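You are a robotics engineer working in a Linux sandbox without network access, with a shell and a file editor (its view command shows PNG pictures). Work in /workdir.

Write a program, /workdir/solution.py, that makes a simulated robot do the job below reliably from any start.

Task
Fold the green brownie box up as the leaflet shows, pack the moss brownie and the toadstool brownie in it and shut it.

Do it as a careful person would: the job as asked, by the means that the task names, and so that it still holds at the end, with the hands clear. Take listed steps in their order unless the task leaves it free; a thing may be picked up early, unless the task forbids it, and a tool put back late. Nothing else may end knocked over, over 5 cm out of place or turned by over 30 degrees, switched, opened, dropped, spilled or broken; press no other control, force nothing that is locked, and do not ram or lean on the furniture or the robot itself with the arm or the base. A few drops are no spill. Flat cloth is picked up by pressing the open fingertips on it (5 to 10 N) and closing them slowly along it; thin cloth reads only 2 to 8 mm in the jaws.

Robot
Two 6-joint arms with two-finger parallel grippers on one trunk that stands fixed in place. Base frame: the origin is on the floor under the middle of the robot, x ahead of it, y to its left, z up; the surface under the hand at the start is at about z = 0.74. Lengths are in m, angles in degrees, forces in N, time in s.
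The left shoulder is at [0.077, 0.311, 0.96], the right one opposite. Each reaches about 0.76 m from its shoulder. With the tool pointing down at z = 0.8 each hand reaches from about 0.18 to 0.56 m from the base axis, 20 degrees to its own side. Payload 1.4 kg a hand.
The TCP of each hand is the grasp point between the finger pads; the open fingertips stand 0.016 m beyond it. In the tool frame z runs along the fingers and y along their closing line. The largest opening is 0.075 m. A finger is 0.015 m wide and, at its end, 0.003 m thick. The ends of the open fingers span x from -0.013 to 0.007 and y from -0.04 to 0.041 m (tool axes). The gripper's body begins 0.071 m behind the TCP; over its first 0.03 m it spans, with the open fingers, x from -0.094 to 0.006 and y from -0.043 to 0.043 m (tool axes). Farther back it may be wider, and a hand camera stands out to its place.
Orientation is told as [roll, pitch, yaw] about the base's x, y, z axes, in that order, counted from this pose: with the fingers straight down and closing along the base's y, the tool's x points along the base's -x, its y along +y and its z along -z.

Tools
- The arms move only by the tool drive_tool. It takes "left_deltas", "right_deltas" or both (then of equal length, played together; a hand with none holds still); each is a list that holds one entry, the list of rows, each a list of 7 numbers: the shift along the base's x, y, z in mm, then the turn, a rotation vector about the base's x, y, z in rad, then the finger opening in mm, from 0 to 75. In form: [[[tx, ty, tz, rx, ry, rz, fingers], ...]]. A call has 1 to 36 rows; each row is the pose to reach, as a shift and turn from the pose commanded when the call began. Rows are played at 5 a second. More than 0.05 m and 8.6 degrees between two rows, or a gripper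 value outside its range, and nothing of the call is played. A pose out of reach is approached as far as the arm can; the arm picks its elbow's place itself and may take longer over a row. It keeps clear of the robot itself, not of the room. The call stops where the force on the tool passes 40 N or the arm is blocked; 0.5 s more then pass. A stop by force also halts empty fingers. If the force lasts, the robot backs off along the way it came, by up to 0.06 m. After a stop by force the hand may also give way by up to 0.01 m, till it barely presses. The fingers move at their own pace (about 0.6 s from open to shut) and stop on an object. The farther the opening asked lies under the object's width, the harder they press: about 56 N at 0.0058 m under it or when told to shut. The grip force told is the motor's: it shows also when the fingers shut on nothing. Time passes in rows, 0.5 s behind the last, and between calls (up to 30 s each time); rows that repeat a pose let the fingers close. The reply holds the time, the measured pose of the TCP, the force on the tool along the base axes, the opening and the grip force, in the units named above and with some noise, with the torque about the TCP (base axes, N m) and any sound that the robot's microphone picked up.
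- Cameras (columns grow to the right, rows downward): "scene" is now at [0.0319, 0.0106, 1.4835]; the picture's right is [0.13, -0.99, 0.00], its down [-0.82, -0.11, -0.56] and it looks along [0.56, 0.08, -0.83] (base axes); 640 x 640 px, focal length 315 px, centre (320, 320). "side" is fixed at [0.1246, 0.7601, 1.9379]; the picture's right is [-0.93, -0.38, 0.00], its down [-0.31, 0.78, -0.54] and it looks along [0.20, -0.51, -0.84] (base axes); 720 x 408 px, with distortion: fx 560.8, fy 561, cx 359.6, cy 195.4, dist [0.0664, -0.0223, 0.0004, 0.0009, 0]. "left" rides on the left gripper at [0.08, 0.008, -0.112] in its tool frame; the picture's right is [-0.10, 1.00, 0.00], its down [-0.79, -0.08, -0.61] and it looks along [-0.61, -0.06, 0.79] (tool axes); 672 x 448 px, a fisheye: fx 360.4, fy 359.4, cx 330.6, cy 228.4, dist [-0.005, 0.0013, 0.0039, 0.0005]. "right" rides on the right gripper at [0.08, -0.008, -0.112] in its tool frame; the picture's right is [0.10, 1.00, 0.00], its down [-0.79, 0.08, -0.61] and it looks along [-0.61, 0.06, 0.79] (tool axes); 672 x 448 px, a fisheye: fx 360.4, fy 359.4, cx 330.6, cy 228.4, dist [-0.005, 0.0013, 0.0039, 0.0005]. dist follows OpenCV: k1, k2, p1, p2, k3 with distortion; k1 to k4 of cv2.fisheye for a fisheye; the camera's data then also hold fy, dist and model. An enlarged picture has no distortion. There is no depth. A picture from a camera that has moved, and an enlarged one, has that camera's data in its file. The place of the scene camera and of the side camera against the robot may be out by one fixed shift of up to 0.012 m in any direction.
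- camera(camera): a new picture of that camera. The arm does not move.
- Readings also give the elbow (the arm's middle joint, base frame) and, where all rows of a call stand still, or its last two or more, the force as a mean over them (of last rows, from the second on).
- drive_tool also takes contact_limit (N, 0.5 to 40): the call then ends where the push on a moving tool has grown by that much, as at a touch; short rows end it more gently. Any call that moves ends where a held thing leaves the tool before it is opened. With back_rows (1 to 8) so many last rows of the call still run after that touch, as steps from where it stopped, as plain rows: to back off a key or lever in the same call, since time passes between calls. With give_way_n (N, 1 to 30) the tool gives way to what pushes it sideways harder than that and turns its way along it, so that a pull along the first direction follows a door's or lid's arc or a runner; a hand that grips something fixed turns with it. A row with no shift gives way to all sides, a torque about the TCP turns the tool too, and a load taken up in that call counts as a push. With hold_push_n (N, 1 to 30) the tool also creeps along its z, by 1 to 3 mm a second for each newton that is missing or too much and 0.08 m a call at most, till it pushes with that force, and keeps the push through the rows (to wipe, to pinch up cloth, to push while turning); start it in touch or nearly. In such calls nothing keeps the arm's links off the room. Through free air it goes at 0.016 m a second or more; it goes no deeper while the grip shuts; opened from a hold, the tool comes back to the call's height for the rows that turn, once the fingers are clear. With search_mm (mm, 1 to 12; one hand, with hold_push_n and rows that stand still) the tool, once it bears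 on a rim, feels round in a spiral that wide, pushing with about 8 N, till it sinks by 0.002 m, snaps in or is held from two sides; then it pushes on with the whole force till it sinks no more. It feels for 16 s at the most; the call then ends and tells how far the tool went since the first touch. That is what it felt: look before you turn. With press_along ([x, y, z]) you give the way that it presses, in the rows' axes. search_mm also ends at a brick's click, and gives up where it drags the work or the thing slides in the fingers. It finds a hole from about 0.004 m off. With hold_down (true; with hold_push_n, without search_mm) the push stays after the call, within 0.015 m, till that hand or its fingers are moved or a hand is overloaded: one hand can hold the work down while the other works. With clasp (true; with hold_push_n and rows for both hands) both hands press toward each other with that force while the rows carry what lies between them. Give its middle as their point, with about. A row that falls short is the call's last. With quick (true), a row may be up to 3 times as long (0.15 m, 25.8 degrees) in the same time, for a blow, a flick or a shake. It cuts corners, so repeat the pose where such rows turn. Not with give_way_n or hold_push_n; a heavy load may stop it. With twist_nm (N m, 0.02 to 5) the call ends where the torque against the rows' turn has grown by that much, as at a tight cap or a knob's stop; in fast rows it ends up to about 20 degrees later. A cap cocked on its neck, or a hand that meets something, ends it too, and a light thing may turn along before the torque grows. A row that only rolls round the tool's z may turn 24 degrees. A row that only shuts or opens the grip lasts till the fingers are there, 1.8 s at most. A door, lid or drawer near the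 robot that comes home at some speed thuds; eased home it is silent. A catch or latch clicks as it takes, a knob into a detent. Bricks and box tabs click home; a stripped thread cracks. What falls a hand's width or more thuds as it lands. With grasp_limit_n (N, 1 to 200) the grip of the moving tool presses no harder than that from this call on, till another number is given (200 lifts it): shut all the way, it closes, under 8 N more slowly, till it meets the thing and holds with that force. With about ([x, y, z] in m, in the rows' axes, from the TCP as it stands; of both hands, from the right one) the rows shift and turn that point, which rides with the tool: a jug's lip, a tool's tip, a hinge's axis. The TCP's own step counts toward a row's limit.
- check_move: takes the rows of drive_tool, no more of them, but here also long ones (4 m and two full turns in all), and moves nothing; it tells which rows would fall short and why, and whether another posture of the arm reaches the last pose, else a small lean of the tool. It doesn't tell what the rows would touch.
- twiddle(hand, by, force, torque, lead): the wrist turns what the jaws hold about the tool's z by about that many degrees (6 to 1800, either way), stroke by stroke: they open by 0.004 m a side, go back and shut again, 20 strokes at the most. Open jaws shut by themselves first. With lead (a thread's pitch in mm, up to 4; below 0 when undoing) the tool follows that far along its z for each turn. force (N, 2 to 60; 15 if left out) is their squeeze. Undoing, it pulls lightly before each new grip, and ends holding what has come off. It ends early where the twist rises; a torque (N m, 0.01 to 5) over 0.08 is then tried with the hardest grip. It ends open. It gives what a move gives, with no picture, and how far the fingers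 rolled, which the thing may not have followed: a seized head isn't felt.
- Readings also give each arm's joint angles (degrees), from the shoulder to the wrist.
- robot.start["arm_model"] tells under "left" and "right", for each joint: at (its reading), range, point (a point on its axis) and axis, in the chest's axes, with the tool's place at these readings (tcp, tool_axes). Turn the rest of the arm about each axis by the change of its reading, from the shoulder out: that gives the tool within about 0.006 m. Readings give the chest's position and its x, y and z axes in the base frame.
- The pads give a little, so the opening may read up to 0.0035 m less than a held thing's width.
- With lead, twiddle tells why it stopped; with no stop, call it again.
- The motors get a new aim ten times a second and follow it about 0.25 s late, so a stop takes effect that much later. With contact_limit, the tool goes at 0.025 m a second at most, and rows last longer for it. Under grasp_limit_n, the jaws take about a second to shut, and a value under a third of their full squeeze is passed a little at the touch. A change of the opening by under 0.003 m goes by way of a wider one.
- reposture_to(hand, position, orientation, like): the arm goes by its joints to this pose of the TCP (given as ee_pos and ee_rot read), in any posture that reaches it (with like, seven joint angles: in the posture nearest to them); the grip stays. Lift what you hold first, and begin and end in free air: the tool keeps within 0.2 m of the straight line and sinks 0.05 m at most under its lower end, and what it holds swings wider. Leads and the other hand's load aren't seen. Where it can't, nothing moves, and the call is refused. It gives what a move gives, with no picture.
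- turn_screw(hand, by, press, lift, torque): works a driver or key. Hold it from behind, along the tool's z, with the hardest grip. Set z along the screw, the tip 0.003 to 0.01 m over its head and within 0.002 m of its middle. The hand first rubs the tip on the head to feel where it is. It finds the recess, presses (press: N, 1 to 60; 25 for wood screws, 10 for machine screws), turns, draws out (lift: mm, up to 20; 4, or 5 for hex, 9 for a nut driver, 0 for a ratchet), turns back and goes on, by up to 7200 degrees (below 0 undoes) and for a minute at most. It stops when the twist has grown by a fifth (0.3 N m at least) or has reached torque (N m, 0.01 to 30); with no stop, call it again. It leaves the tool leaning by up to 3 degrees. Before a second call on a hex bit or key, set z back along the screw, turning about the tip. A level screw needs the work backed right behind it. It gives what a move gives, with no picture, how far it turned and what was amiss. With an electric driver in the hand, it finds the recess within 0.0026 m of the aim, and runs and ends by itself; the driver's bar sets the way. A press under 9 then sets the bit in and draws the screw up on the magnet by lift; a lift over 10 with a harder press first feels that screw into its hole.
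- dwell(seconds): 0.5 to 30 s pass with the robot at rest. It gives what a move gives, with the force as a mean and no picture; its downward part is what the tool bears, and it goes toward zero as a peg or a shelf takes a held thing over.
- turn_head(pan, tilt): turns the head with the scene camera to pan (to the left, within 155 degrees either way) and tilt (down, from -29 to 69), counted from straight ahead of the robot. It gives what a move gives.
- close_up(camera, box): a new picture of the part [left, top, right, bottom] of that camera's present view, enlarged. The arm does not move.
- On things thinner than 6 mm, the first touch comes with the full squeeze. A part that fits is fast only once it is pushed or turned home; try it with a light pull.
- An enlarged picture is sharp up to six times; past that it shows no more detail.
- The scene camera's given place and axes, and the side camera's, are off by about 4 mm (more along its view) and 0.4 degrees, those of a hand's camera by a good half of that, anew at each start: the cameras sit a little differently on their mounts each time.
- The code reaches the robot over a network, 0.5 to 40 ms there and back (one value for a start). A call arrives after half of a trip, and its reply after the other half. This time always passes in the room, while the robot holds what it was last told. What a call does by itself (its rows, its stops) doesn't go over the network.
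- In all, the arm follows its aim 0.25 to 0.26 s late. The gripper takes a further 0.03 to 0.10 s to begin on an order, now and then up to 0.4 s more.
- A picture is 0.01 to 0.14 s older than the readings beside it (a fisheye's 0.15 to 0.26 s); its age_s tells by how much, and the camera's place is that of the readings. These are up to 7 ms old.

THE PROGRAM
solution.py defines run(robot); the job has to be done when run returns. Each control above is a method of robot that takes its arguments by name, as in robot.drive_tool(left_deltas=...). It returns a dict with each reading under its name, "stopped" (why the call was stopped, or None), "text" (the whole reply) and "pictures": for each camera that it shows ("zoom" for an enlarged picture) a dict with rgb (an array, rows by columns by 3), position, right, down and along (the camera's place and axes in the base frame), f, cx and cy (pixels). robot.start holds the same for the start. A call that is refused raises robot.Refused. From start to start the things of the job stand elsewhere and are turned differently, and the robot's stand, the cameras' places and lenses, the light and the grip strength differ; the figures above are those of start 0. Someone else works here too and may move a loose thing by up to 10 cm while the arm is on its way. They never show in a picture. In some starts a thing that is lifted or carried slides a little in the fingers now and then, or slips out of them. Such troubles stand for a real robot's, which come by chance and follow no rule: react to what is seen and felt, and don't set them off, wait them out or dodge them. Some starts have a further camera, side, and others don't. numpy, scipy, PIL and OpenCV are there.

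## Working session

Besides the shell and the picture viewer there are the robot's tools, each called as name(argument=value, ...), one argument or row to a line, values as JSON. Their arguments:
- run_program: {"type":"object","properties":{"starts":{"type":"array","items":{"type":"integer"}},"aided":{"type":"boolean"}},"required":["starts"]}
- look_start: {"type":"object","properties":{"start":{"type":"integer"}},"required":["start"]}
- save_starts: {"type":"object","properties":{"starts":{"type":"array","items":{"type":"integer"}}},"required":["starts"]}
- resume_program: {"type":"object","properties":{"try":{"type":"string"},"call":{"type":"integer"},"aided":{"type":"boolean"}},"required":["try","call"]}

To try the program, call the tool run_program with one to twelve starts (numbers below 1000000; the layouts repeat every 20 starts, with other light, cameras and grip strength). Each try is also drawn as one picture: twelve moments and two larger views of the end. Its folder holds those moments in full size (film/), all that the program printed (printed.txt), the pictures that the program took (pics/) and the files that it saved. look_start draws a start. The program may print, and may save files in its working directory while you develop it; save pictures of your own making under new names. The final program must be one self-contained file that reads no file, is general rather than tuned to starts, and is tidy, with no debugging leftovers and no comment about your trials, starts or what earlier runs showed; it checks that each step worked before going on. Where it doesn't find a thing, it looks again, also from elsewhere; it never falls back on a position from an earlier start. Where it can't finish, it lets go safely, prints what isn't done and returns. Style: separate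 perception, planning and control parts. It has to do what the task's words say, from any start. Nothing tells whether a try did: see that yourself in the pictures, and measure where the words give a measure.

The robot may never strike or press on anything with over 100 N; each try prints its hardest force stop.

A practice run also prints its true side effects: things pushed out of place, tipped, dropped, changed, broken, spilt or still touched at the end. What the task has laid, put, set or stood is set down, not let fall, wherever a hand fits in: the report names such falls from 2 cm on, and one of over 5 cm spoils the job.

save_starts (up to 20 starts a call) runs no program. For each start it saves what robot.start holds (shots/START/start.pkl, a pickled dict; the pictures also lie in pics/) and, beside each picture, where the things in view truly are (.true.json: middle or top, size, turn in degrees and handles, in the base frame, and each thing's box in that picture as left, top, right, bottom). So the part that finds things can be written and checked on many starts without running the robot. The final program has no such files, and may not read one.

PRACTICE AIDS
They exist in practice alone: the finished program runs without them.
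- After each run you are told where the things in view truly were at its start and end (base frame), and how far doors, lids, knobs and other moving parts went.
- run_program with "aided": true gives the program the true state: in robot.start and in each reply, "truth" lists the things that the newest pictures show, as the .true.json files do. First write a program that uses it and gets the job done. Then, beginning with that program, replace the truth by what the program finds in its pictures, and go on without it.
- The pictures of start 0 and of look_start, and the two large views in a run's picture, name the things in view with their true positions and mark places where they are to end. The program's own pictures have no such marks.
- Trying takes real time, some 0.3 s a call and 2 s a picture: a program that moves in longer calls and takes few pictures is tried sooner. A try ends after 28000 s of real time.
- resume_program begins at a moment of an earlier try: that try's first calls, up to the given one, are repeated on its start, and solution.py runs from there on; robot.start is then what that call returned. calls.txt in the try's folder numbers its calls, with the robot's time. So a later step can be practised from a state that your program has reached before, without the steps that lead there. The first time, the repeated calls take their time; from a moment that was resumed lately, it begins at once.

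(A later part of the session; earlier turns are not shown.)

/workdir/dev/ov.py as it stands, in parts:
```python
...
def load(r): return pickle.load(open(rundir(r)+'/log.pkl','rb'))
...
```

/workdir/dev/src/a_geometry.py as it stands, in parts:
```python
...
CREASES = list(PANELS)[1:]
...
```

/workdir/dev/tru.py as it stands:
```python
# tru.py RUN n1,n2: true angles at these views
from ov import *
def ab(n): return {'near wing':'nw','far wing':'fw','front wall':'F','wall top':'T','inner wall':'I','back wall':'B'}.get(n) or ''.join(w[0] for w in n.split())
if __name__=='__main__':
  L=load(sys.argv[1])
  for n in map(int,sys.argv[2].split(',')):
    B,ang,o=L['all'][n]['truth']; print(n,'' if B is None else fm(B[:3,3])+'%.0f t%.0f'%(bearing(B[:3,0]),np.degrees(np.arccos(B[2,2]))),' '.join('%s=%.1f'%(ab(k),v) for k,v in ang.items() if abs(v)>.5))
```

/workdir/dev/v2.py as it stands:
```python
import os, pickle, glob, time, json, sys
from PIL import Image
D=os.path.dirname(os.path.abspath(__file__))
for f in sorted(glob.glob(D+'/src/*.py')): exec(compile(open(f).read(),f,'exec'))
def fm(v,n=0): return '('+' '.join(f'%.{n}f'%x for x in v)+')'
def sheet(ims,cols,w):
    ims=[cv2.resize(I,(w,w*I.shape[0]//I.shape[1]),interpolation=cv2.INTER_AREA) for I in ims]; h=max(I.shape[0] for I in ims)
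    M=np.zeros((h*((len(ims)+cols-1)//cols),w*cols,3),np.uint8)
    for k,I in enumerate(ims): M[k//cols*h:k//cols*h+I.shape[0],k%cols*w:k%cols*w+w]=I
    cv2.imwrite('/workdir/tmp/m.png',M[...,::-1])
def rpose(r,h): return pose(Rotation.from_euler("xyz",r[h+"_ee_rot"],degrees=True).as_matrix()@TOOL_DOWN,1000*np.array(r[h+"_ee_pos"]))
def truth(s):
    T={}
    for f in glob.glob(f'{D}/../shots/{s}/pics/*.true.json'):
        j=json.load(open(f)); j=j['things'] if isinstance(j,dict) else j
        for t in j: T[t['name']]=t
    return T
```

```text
truly, at the start (base frame, m): green brownie box middle [0.356, -0.153, 0.741], turned 177.0 degrees; moss brownie middle [0.597, 0.188, 0.758], turned 84.0 degrees; green brownie box inside top [0.356, -0.155, 0.743], turned 177.0 degrees; toadstool brownie middle [0.478, 0.199, 0.758], turned 84.0 degrees; green brownie box right side middle [0.253, -0.148, 0.741], turned to -0.0 degrees (shut 90.0, open 0.0); green brownie box front wall middle [0.361, -0.05, 0.741], turned to -0.0 degrees (shut 90.0, open 0.0); green brownie box right front ear middle [0.258, -0.05, 0.741], turned to -0.0 degrees (shut 90.0, open 0.0); forked fir half middle [0.458, 0.358, 0.788], turned -90.0 degrees; green brownie box wall top middle [0.362, -0.015, 0.741], turned to -0.0 degrees (shut 90.0, open 0.0); cottage fence middle [0.408, 0.375, 0.771], turned -90.0 degrees; green brownie box inner wall middle [0.364, 0.02, 0.741], turned to -0.0 degrees (shut 90.0, open 0.0); green brownie box right back ear middle [0.248, -0.245, 0.741], turned to 0.0 degrees (shut 90.0, open 0.0); green brownie box back wall middle [0.351, -0.256, 0.741], turned to -0.0 degrees (shut 90.0, open 0.0); pointed fir half middle [0.508, 0.358, 0.792], turned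 -90.0 degrees; green brownie box left side middle [0.459, -0.158, 0.741], turned to -0.0 degrees (shut 90.0, open 0.0); marble brownie board middle [0.538, 0.194, 0.744], turned 84.0 degrees
truly, at the end (base frame, m): green brownie box middle [0.407, -0.1, 0.741], turned -179.0 degrees; moss brownie middle [0.379, -0.114, 0.753], turned 2.0 degrees; green brownie box inside top [0.407, -0.101, 0.743], turned -179.0 degrees; toadstool brownie middle [0.438, -0.114, 0.753], turned 1.0 degrees; wafer ridge roll middle [0.298, 0.42, 0.76], turned 0.0 degrees; marble wafer board middle [0.298, 0.42, 0.748], turned -90.0 degrees; cottage door middle [0.408, 0.472, 0.775], turned -90.0 degrees; cottage fence middle [0.408, 0.375, 0.771], turned -90.0 degrees; forked fir half middle [0.458, 0.462, 0.788], turned -90.0 degrees; forked fir half middle [0.458, 0.358, 0.788], turned -90.0 degrees; fir drying rack middle [0.458, 0.41, 0.749], turned -90.0 degrees; pointed fir half middle [0.508, 0.462, 0.792], turned -90.0 degrees; pointed fir half middle [0.508, 0.358, 0.792], turned -90.0 degrees; green brownie box right back ear middle [0.366, -0.169, 0.773], turned to 89.5 degrees (shut 90.0, open 0.0); green brownie box back wall middle [0.408, -0.172, 0.773], turned to 88.1 degrees (shut 90.0, open 0.0); green brownie box left back ear middle [0.45, -0.167, 0.773], turned to 89.5 degrees (shut 90.0, open 0.0)
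truly, parts that move: green brownie box right side turns from 90 (shut) to 0 (open) degrees: -0 at the start, -0 to 160.9 on the way, 89.8 at the end; green brownie box front wall turns from 90 (shut) to 0 (open) degrees: -0 at the start, -8 to 90.4 on the way, 89.6 at the end; green brownie box right front ear turns from 90 (shut) to 0 (open) degrees: -0 at the start, -77.4 to 150.8 on the way, 89.6 at the end; green brownie box wall top turns from 90 (shut) to 0 (open) degrees: -0 at the start, -0.3 to 96.8 on the way, 82.4 at the end; green brownie box inner wall turns from 90 (shut) to 0 (open) degrees: -0 at the start, -0 to 105.7 on the way, 96.9 at the end; green brownie box right back ear turns from 90 (shut) to 0 (open) degrees: 0 at the start, -77.3 to 153.1 on the way, 89.5 at the end; green brownie box back wall turns from 90 (shut) to 0 (open) degrees: -0 at the start, -1.9 to 90.4 on the way, 88.1 at the end; green brownie box left side turns from 90 (shut) to 0 (open) degrees: -0 at the start, -0 to 160.2 on the way, 89.8 at the end
The box is folded, packed and shut.

start 160: the program ran to its end; ended at 725 s after 403 calls; force stops 0; side effects: none; picture: runs/060_start160/film.png
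truly, at the start (base frame, m): green brownie box middle [0.409, -0.101, 0.741], turned 162.0 degrees; moss brownie middle [0.554, 0.136, 0.758], turned -113.0 degrees; green brownie box inside top [0.409, -0.103, 0.743], turned 162.0 degrees; toadstool brownie middle [0.664, 0.089, 0.758], turned -113.0 degrees; wafer ridge roll middle [0.298, 0.37, 0.76], turned 0.0 degrees; cottage door middle [0.408, 0.422, 0.775], turned -90.0 degrees; marble wafer board middle [0.298, 0.37, 0.748], turned -90.0 degrees; green brownie box right back ear middle [0.281, -0.161, 0.741], turned to 0.0 degrees (shut 90.0, open 0.0); green brownie box right side middle [0.312, -0.068, 0.741], turned to -0.0 degrees (shut 90.0, open 0.0); green brownie box back wall middle [0.377, -0.199, 0.741], turned to -0.0 degrees (shut 90.0, open 0.0); forked fir half middle [0.458, 0.412, 0.788], turned -90.0 degrees; cottage fence middle [0.408, 0.325, 0.771], turned -90.0 degrees; green brownie box right lid wing middle [0.259, -0.267, 0.741], turned to 0.0 degrees (shut 90.0, open 0.0); green brownie box lid middle [0.346, -0.292, 0.741], turned to -0.0 degrees (shut 90.0, open 0.0); forked fir half middle [0.458, 0.308, 0.788], turned -90.0 degrees; pointed fir half middle [0.508, 0.412, 0.792], turned -90.0 degrees
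truly, at the end (base frame, m): green brownie box middle [0.406, -0.103, 0.741], turned -180.0 degrees; moss brownie middle [0.373, -0.116, 0.753], turned -177.0 degrees; green brownie box inside top [0.406, -0.104, 0.743], turned -180.0 degrees; toadstool brownie middle [0.434, -0.117, 0.753], turned -179.0 degrees; wafer ridge roll middle [0.298, 0.37, 0.76], turned 0.0 degrees; marble wafer board middle [0.298, 0.37, 0.748], turned -90.0 degrees; cottage door middle [0.408, 0.422, 0.775], turned -90.0 degrees; cottage fence middle [0.408, 0.325, 0.771], turned -90.0 degrees; forked fir half middle [0.458, 0.412, 0.788], turned -90.0 degrees; forked fir half middle [0.458, 0.308, 0.788], turned -90.0 degrees; fir drying rack middle [0.458, 0.36, 0.749], turned -90.0 degrees; pointed fir half middle [0.508, 0.412, 0.792], turned -90.0 degrees; pointed fir half middle [0.508, 0.308, 0.792], turned -90.0 degrees; green brownie box right back ear middle [0.364, -0.171, 0.773], turned to 89.5 degrees (shut 90.0, open 0.0); green brownie box back wall middle [0.406, -0.175, 0.773], turned to 88.1 degrees (shut 90.0, open 0.0); green brownie box left back ear middle [0.448, -0.171, 0.773], turned to 89.5 degrees (shut 90.0, open 0.0)
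truly, parts that move: green brownie box right back ear turns from 90 (shut) to 0 (open) degrees: 0 at the start, -77.2 to 152.7 on the way, 89.5 at the end; green brownie box right side turns from 90 (shut) to 0 (open) degrees: -0 at the start, -0 to 160.9 on the way, 89.8 at the end; green brownie box back wall turns from 90 (shut) to 0 (open) degrees: -0 at the start, -2 to 90.4 on the way, 88.1 at the end; green brownie box right lid wing turns from 90 (shut) to 0 (open) degrees: 0 at the start, 0 to 157.7 on the way, 93.7 at the end; green brownie box lid turns from 90 (shut) to 0 (open) degrees: -0 at the start, -1.8 to 94.8 on the way, 94.7 at the end; green brownie box lid flap turns from 90 (shut) to 0 (open) degrees: -0 at the start, -17.8 to 118.8 on the way, 85.2 at the end; green brownie box left lid wing turns from 90 (shut) to 0 (open) degrees: 0 at the start, 0 to 156.6 on the way, 93.1 at the end; green brownie box right front ear turns from 90 (shut) to 0 (open) degrees: -0 at the start, -77.3 to 150.8 on the way, 89.6 at the end
The box is folded, packed and shut.

start 165: the program ran to its end; ended at 735 s after 419 calls; force stops 0; side effects: none; picture: runs/060_start165/film.png
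truly, at the start (base frame, m): green brownie box middle [0.331, -0.052, 0.741], turned -175.0 degrees; moss brownie middle [0.467, 0.325, 0.758], turned 103.0 degrees; green brownie box inside top [0.331, -0.054, 0.743], turned -175.0 degrees; toadstool brownie middle [0.35, 0.298, 0.758], turned 103.0 degrees; green brownie box right side middle [0.229, -0.062, 0.741], turned to -0.0 degrees (shut 90.0, open 0.0); marble brownie board middle [0.408, 0.311, 0.744], turned 103.0 degrees; green brownie box right front ear middle [0.22, 0.036, 0.741], turned to -0.0 degrees (shut 90.0, open 0.0); green brownie box front wall middle [0.322, 0.051, 0.741], turned to -0.0 degrees (shut 90.0, open 0.0); green brownie box right back ear middle [0.238, -0.159, 0.741], turned to 0.0 degrees (shut 90.0, open 0.0); green brownie box back wall middle [0.341, -0.155, 0.741], turned to -0.0 degrees (shut 90.0, open 0.0); green brownie box wall top middle [0.318, 0.086, 0.741], turned to -0.0 degrees (shut 90.0, open 0.0); forked fir half middle [0.458, 0.458, 0.788], turned -90.0 degrees; cottage fence middle [0.408, 0.475, 0.771], turned -90.0 degrees; green brownie box left side middle [0.434, -0.042, 0.741], turned to -0.0 degrees (shut 90.0, open 0.0); green brownie box inner wall middle [0.315, 0.12, 0.741], turned to -0.0 degrees (shut 90.0, open 0.0); pointed fir half middle [0.508, 0.458, 0.792], turned -90.0 degrees
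truly, at the end (base frame, m): green brownie box middle [0.404, -0.106, 0.741], turned 180.0 degrees; moss brownie middle [0.375, -0.12, 0.753], turned 0.0 degrees; green brownie box inside top [0.404, -0.107, 0.743], turned 180.0 degrees; toadstool brownie middle [0.435, -0.119, 0.753], turned -1.0 degrees; wafer ridge roll middle [0.298, 0.52, 0.76], turned 0.0 degrees; marble wafer board middle [0.298, 0.52, 0.748], turned -90.0 degrees; cottage fence middle [0.408, 0.475, 0.771], turned -90.0 degrees; forked fir half middle [0.458, 0.458, 0.788], turned -90.0 degrees; cottage door middle [0.408, 0.572, 0.775], turned -90.0 degrees; marble brownie board middle [0.408, 0.311, 0.744], turned 103.0 degrees; fir drying rack middle [0.458, 0.51, 0.749], turned -90.0 degrees; forked fir half middle [0.458, 0.562, 0.788], turned -90.0 degrees; pointed fir half middle [0.508, 0.458, 0.792], turned -90.0 degrees; pointed fir half middle [0.508, 0.562, 0.792], turned -90.0 degrees; green brownie box right back ear middle [0.361, -0.174, 0.773], turned to 89.5 degrees (shut 90.0, open 0.0); green brownie box back wall middle [0.403, -0.178, 0.773], turned to 88.1 degrees (shut 90.0, open 0.0)
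truly, parts that move: green brownie box right side turns from 90 (shut) to 0 (open) degrees: -0 at the start, -0 to 161 on the way, 89.8 at the end; green brownie box right front ear turns from 90 (shut) to 0 (open) degrees: -0 at the start, -77.5 to 150.9 on the way, 89.6 at the end; green brownie box front wall turns from 90 (shut) to 0 (open) degrees: -0 at the start, -5.1 to 90.4 on the way, 89.6 at the end; green brownie box right back ear turns from 90 (shut) to 0 (open) degrees: 0 at the start, -77.5 to 153 on the way, 89.5 at the end; green brownie box back wall turns from 90 (shut) to 0 (open) degrees: -0 at the start, -2.1 to 90.4 on the way, 88.1 at the end; green brownie box wall top turns from 90 (shut) to 0 (open) degrees: -0 at the start, -0.3 to 96.7 on the way, 81 at the end; green brownie box left side turns from 90 (shut) to 0 (open) degrees: -0 at the start, -0 to 160.2 on the way, 89.9 at the end; green brownie box inner wall turns from 90 (shut) to 0 (open) degrees: -0 at the start, -0 to 109.8 on the way, 98.2 at the end
The box is folded, packed and shut.
```

```bash
cd /workdir && rm -rf dev/old/src_060 && cp -r dev/src dev/old/src_060; for r in runs/060_start*; do echo "$(basename $r): $(grep -cE '^[0-9]+ [0-9]+s == ' $r/log.txt) stages; $(grep -E '!!| NO |OTHER' $r/log.txt | cut -c1-110 | head -5 | tr '\n' '|')"; done; cd dev; python3 - <<'E'
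from ov import *
from tru import ab
import glob
for r in sorted(glob.glob('../runs/060_start*')):
    L=load(os.path.basename(r)); a={}
    for n in sorted(L['all']): a.update(L['all'][n]['truth'][1])
    print(r[-3:],' '.join('%s=%.0f'%(ab(k),a[k]) for k in CREASES if k in a), [s['name'] for i,s in enumerate(L['states'].values()) if s['name'] in [t['name'] for t in list(L['states'].values())[:i]]])
E
```

```text
060_start141: 20 stages; 181 270s   rivals -68 [-62] -149 -287 OTHER|
060_start142: 18 stages; 
060_start146: 18 stages; 272 481s  #272 R NO 110*0.72 (403 -104)-35 mv0 err(-11 -7 -1)-1.6 t19/19 |273 481s  #272 R NO 106*0.75 (403 -104)-35 mv0 err(-11 -7 -1)-1.5 t19/19 |
060_start147: 19 stages; 
060_start148: 19 stages; 108 160s   rivals -70 [-42] -111 -246 OTHER|
060_start149: 18 stages; 110 161s   rivals -39 [-18] -81 -219 OTHER|136 208s   rivals -36 [-34] -133 -260 OTHER|387 661s  #387 R NO 109*0.78 (404 -101)0 mv0 err(-15 -11 1)-1.0 t0/0 |
060_start151: 18 stages; 128 196s   rivals -34 [-32] -132 -232 OTHER|289 522s  #289 R NO 211*0.67 (405 -105)-3 mv0 err(-9 -5 1)-1.2 t0/0 f=-7~1/0|290 522s  #289 R NO 215*0.69 (405 -105)-3 mv0 err(-9 -5 1)-0.8 t0/0 f=-7~1/0|376 649s  #376 R NO 115*0.84 (405 -107)-1 mv0 err(-9 -6 1)-1.3 t0/0 nbe=88~0/90|
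060_start153: 19 stages; 54 72s  #54 R NO 187*0.60 (374 -217)-3 mv0 err(-9 -0 0)+0.1 t0/0 |55 72s  #54 R NO 187*0.61 (374 -217)-3 mv0 err(-9 -0 0)+0.1 t0/0 |112 162s   rivals -7 [-5] -78 -210 OTHER|
060_start154: 19 stages; 159 241s   rivals -40 [-38] -129 -264 OTHER|
060_start158: 18 stages; 280 514s  #280 R NO 323*0.57 (405 -106)-3 mv0 err(-2 -4 0)-1.5 t0/0 |
060_start160: 18 stages; 
060_start165: 19 stages; 119 176s   rivals -48 [-45] -125 -241 OTHER|146 223s   rivals -37 [-34] -117 -261 OTHER|
141 F=90 T=81 I=98 B=88 l=83 f=94 ns=90 nw=94 nfe=90 nbe=90 fs=89 fw=93 ffe=90 fbe=89 ['loosen the far side', 'loosen the far side']
142 F=90 T=82 I=98 B=88 l=83 f=94 ns=91 nw=94 nfe=90 nbe=90 fs=91 fw=93 ffe=90 fbe=90 []
146 F=90 T=82 I=97 B=88 l=83 f=94 ns=91 nw=94 nfe=90 nbe=90 fs=89 fw=92 ffe=90 fbe=90 []
147 F=90 T=82 I=98 B=88 l=82 f=95 ns=90 nw=93 nfe=90 nbe=90 fs=89 fw=93 ffe=90 fbe=89 ['loosen the near side']
148 F=90 T=81 I=98 B=88 l=82 f=97 ns=90 nw=93 nfe=90 nbe=90 fs=89 fw=94 ffe=90 fbe=90 ['loosen the far side']
149 F=90 T=82 I=98 B=88 l=84 f=95 ns=91 nw=94 nfe=90 nbe=90 fs=89 fw=91 ffe=90 fbe=90 []
151 F=90 T=81 I=98 B=88 l=84 f=94 ns=90 nw=94 nfe=90 nbe=90 fs=90 fw=93 ffe=90 fbe=90 []
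153 F=90 T=82 I=97 B=88 l=82 f=95 ns=90 nw=94 nfe=90 nbe=90 fs=90 fw=93 ffe=90 fbe=90 ['loosen the far side']
154 F=90 T=83 I=97 B=88 l=82 f=96 ns=91 nw=93 nfe=90 nbe=90 fs=89 fw=93 ffe=90 fbe=90 ['loosen the far side']
158 F=90 T=82 I=97 B=88 l=86 f=93 ns=89 nw=93 nfe=90 nbe=90 fs=89 fw=93 ffe=90 fbe=90 []
160 F=90 T=82 I=97 B=88 l=83 f=94 ns=89 nw=94 nfe=90 nbe=90 fs=89 fw=93 ffe=90 fbe=90 []
165 F=90 T=81 I=98 B=88 l=82 f=95 ns=90 nw=93 nfe=90 nbe=90 fs=90 fw=94 ffe=90 fbe=90 ['loosen the far side']
```

View /workdir/runs/060_start153/film.png

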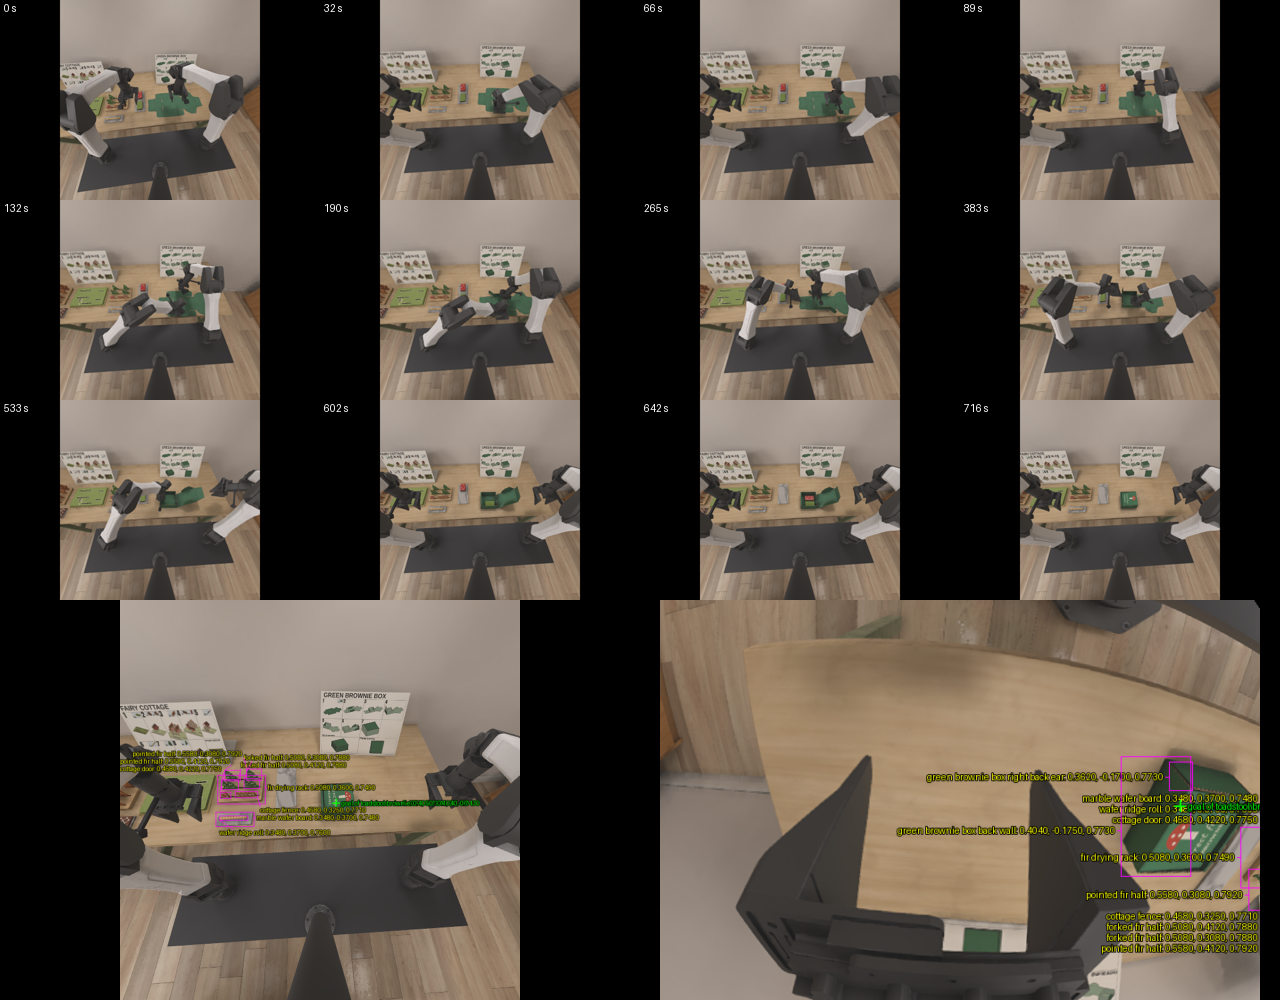

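```bash
cd /workdir; wc -l dev/src/*.py; ls runs | tail -15
```

```text
  248 dev/src/a_geometry.py
  483 dev/src/b_perception.py
  270 dev/src/c_planning.py
  206 dev/src/d_control.py
  618 dev/src/e_job.py
 1825 total
057_start133
058_start140
059_start140
060_start141
060_start142
060_start146
060_start147
060_start148
060_start149
060_start151
060_start153
060_start154
060_start158
060_start160
060_start165
```

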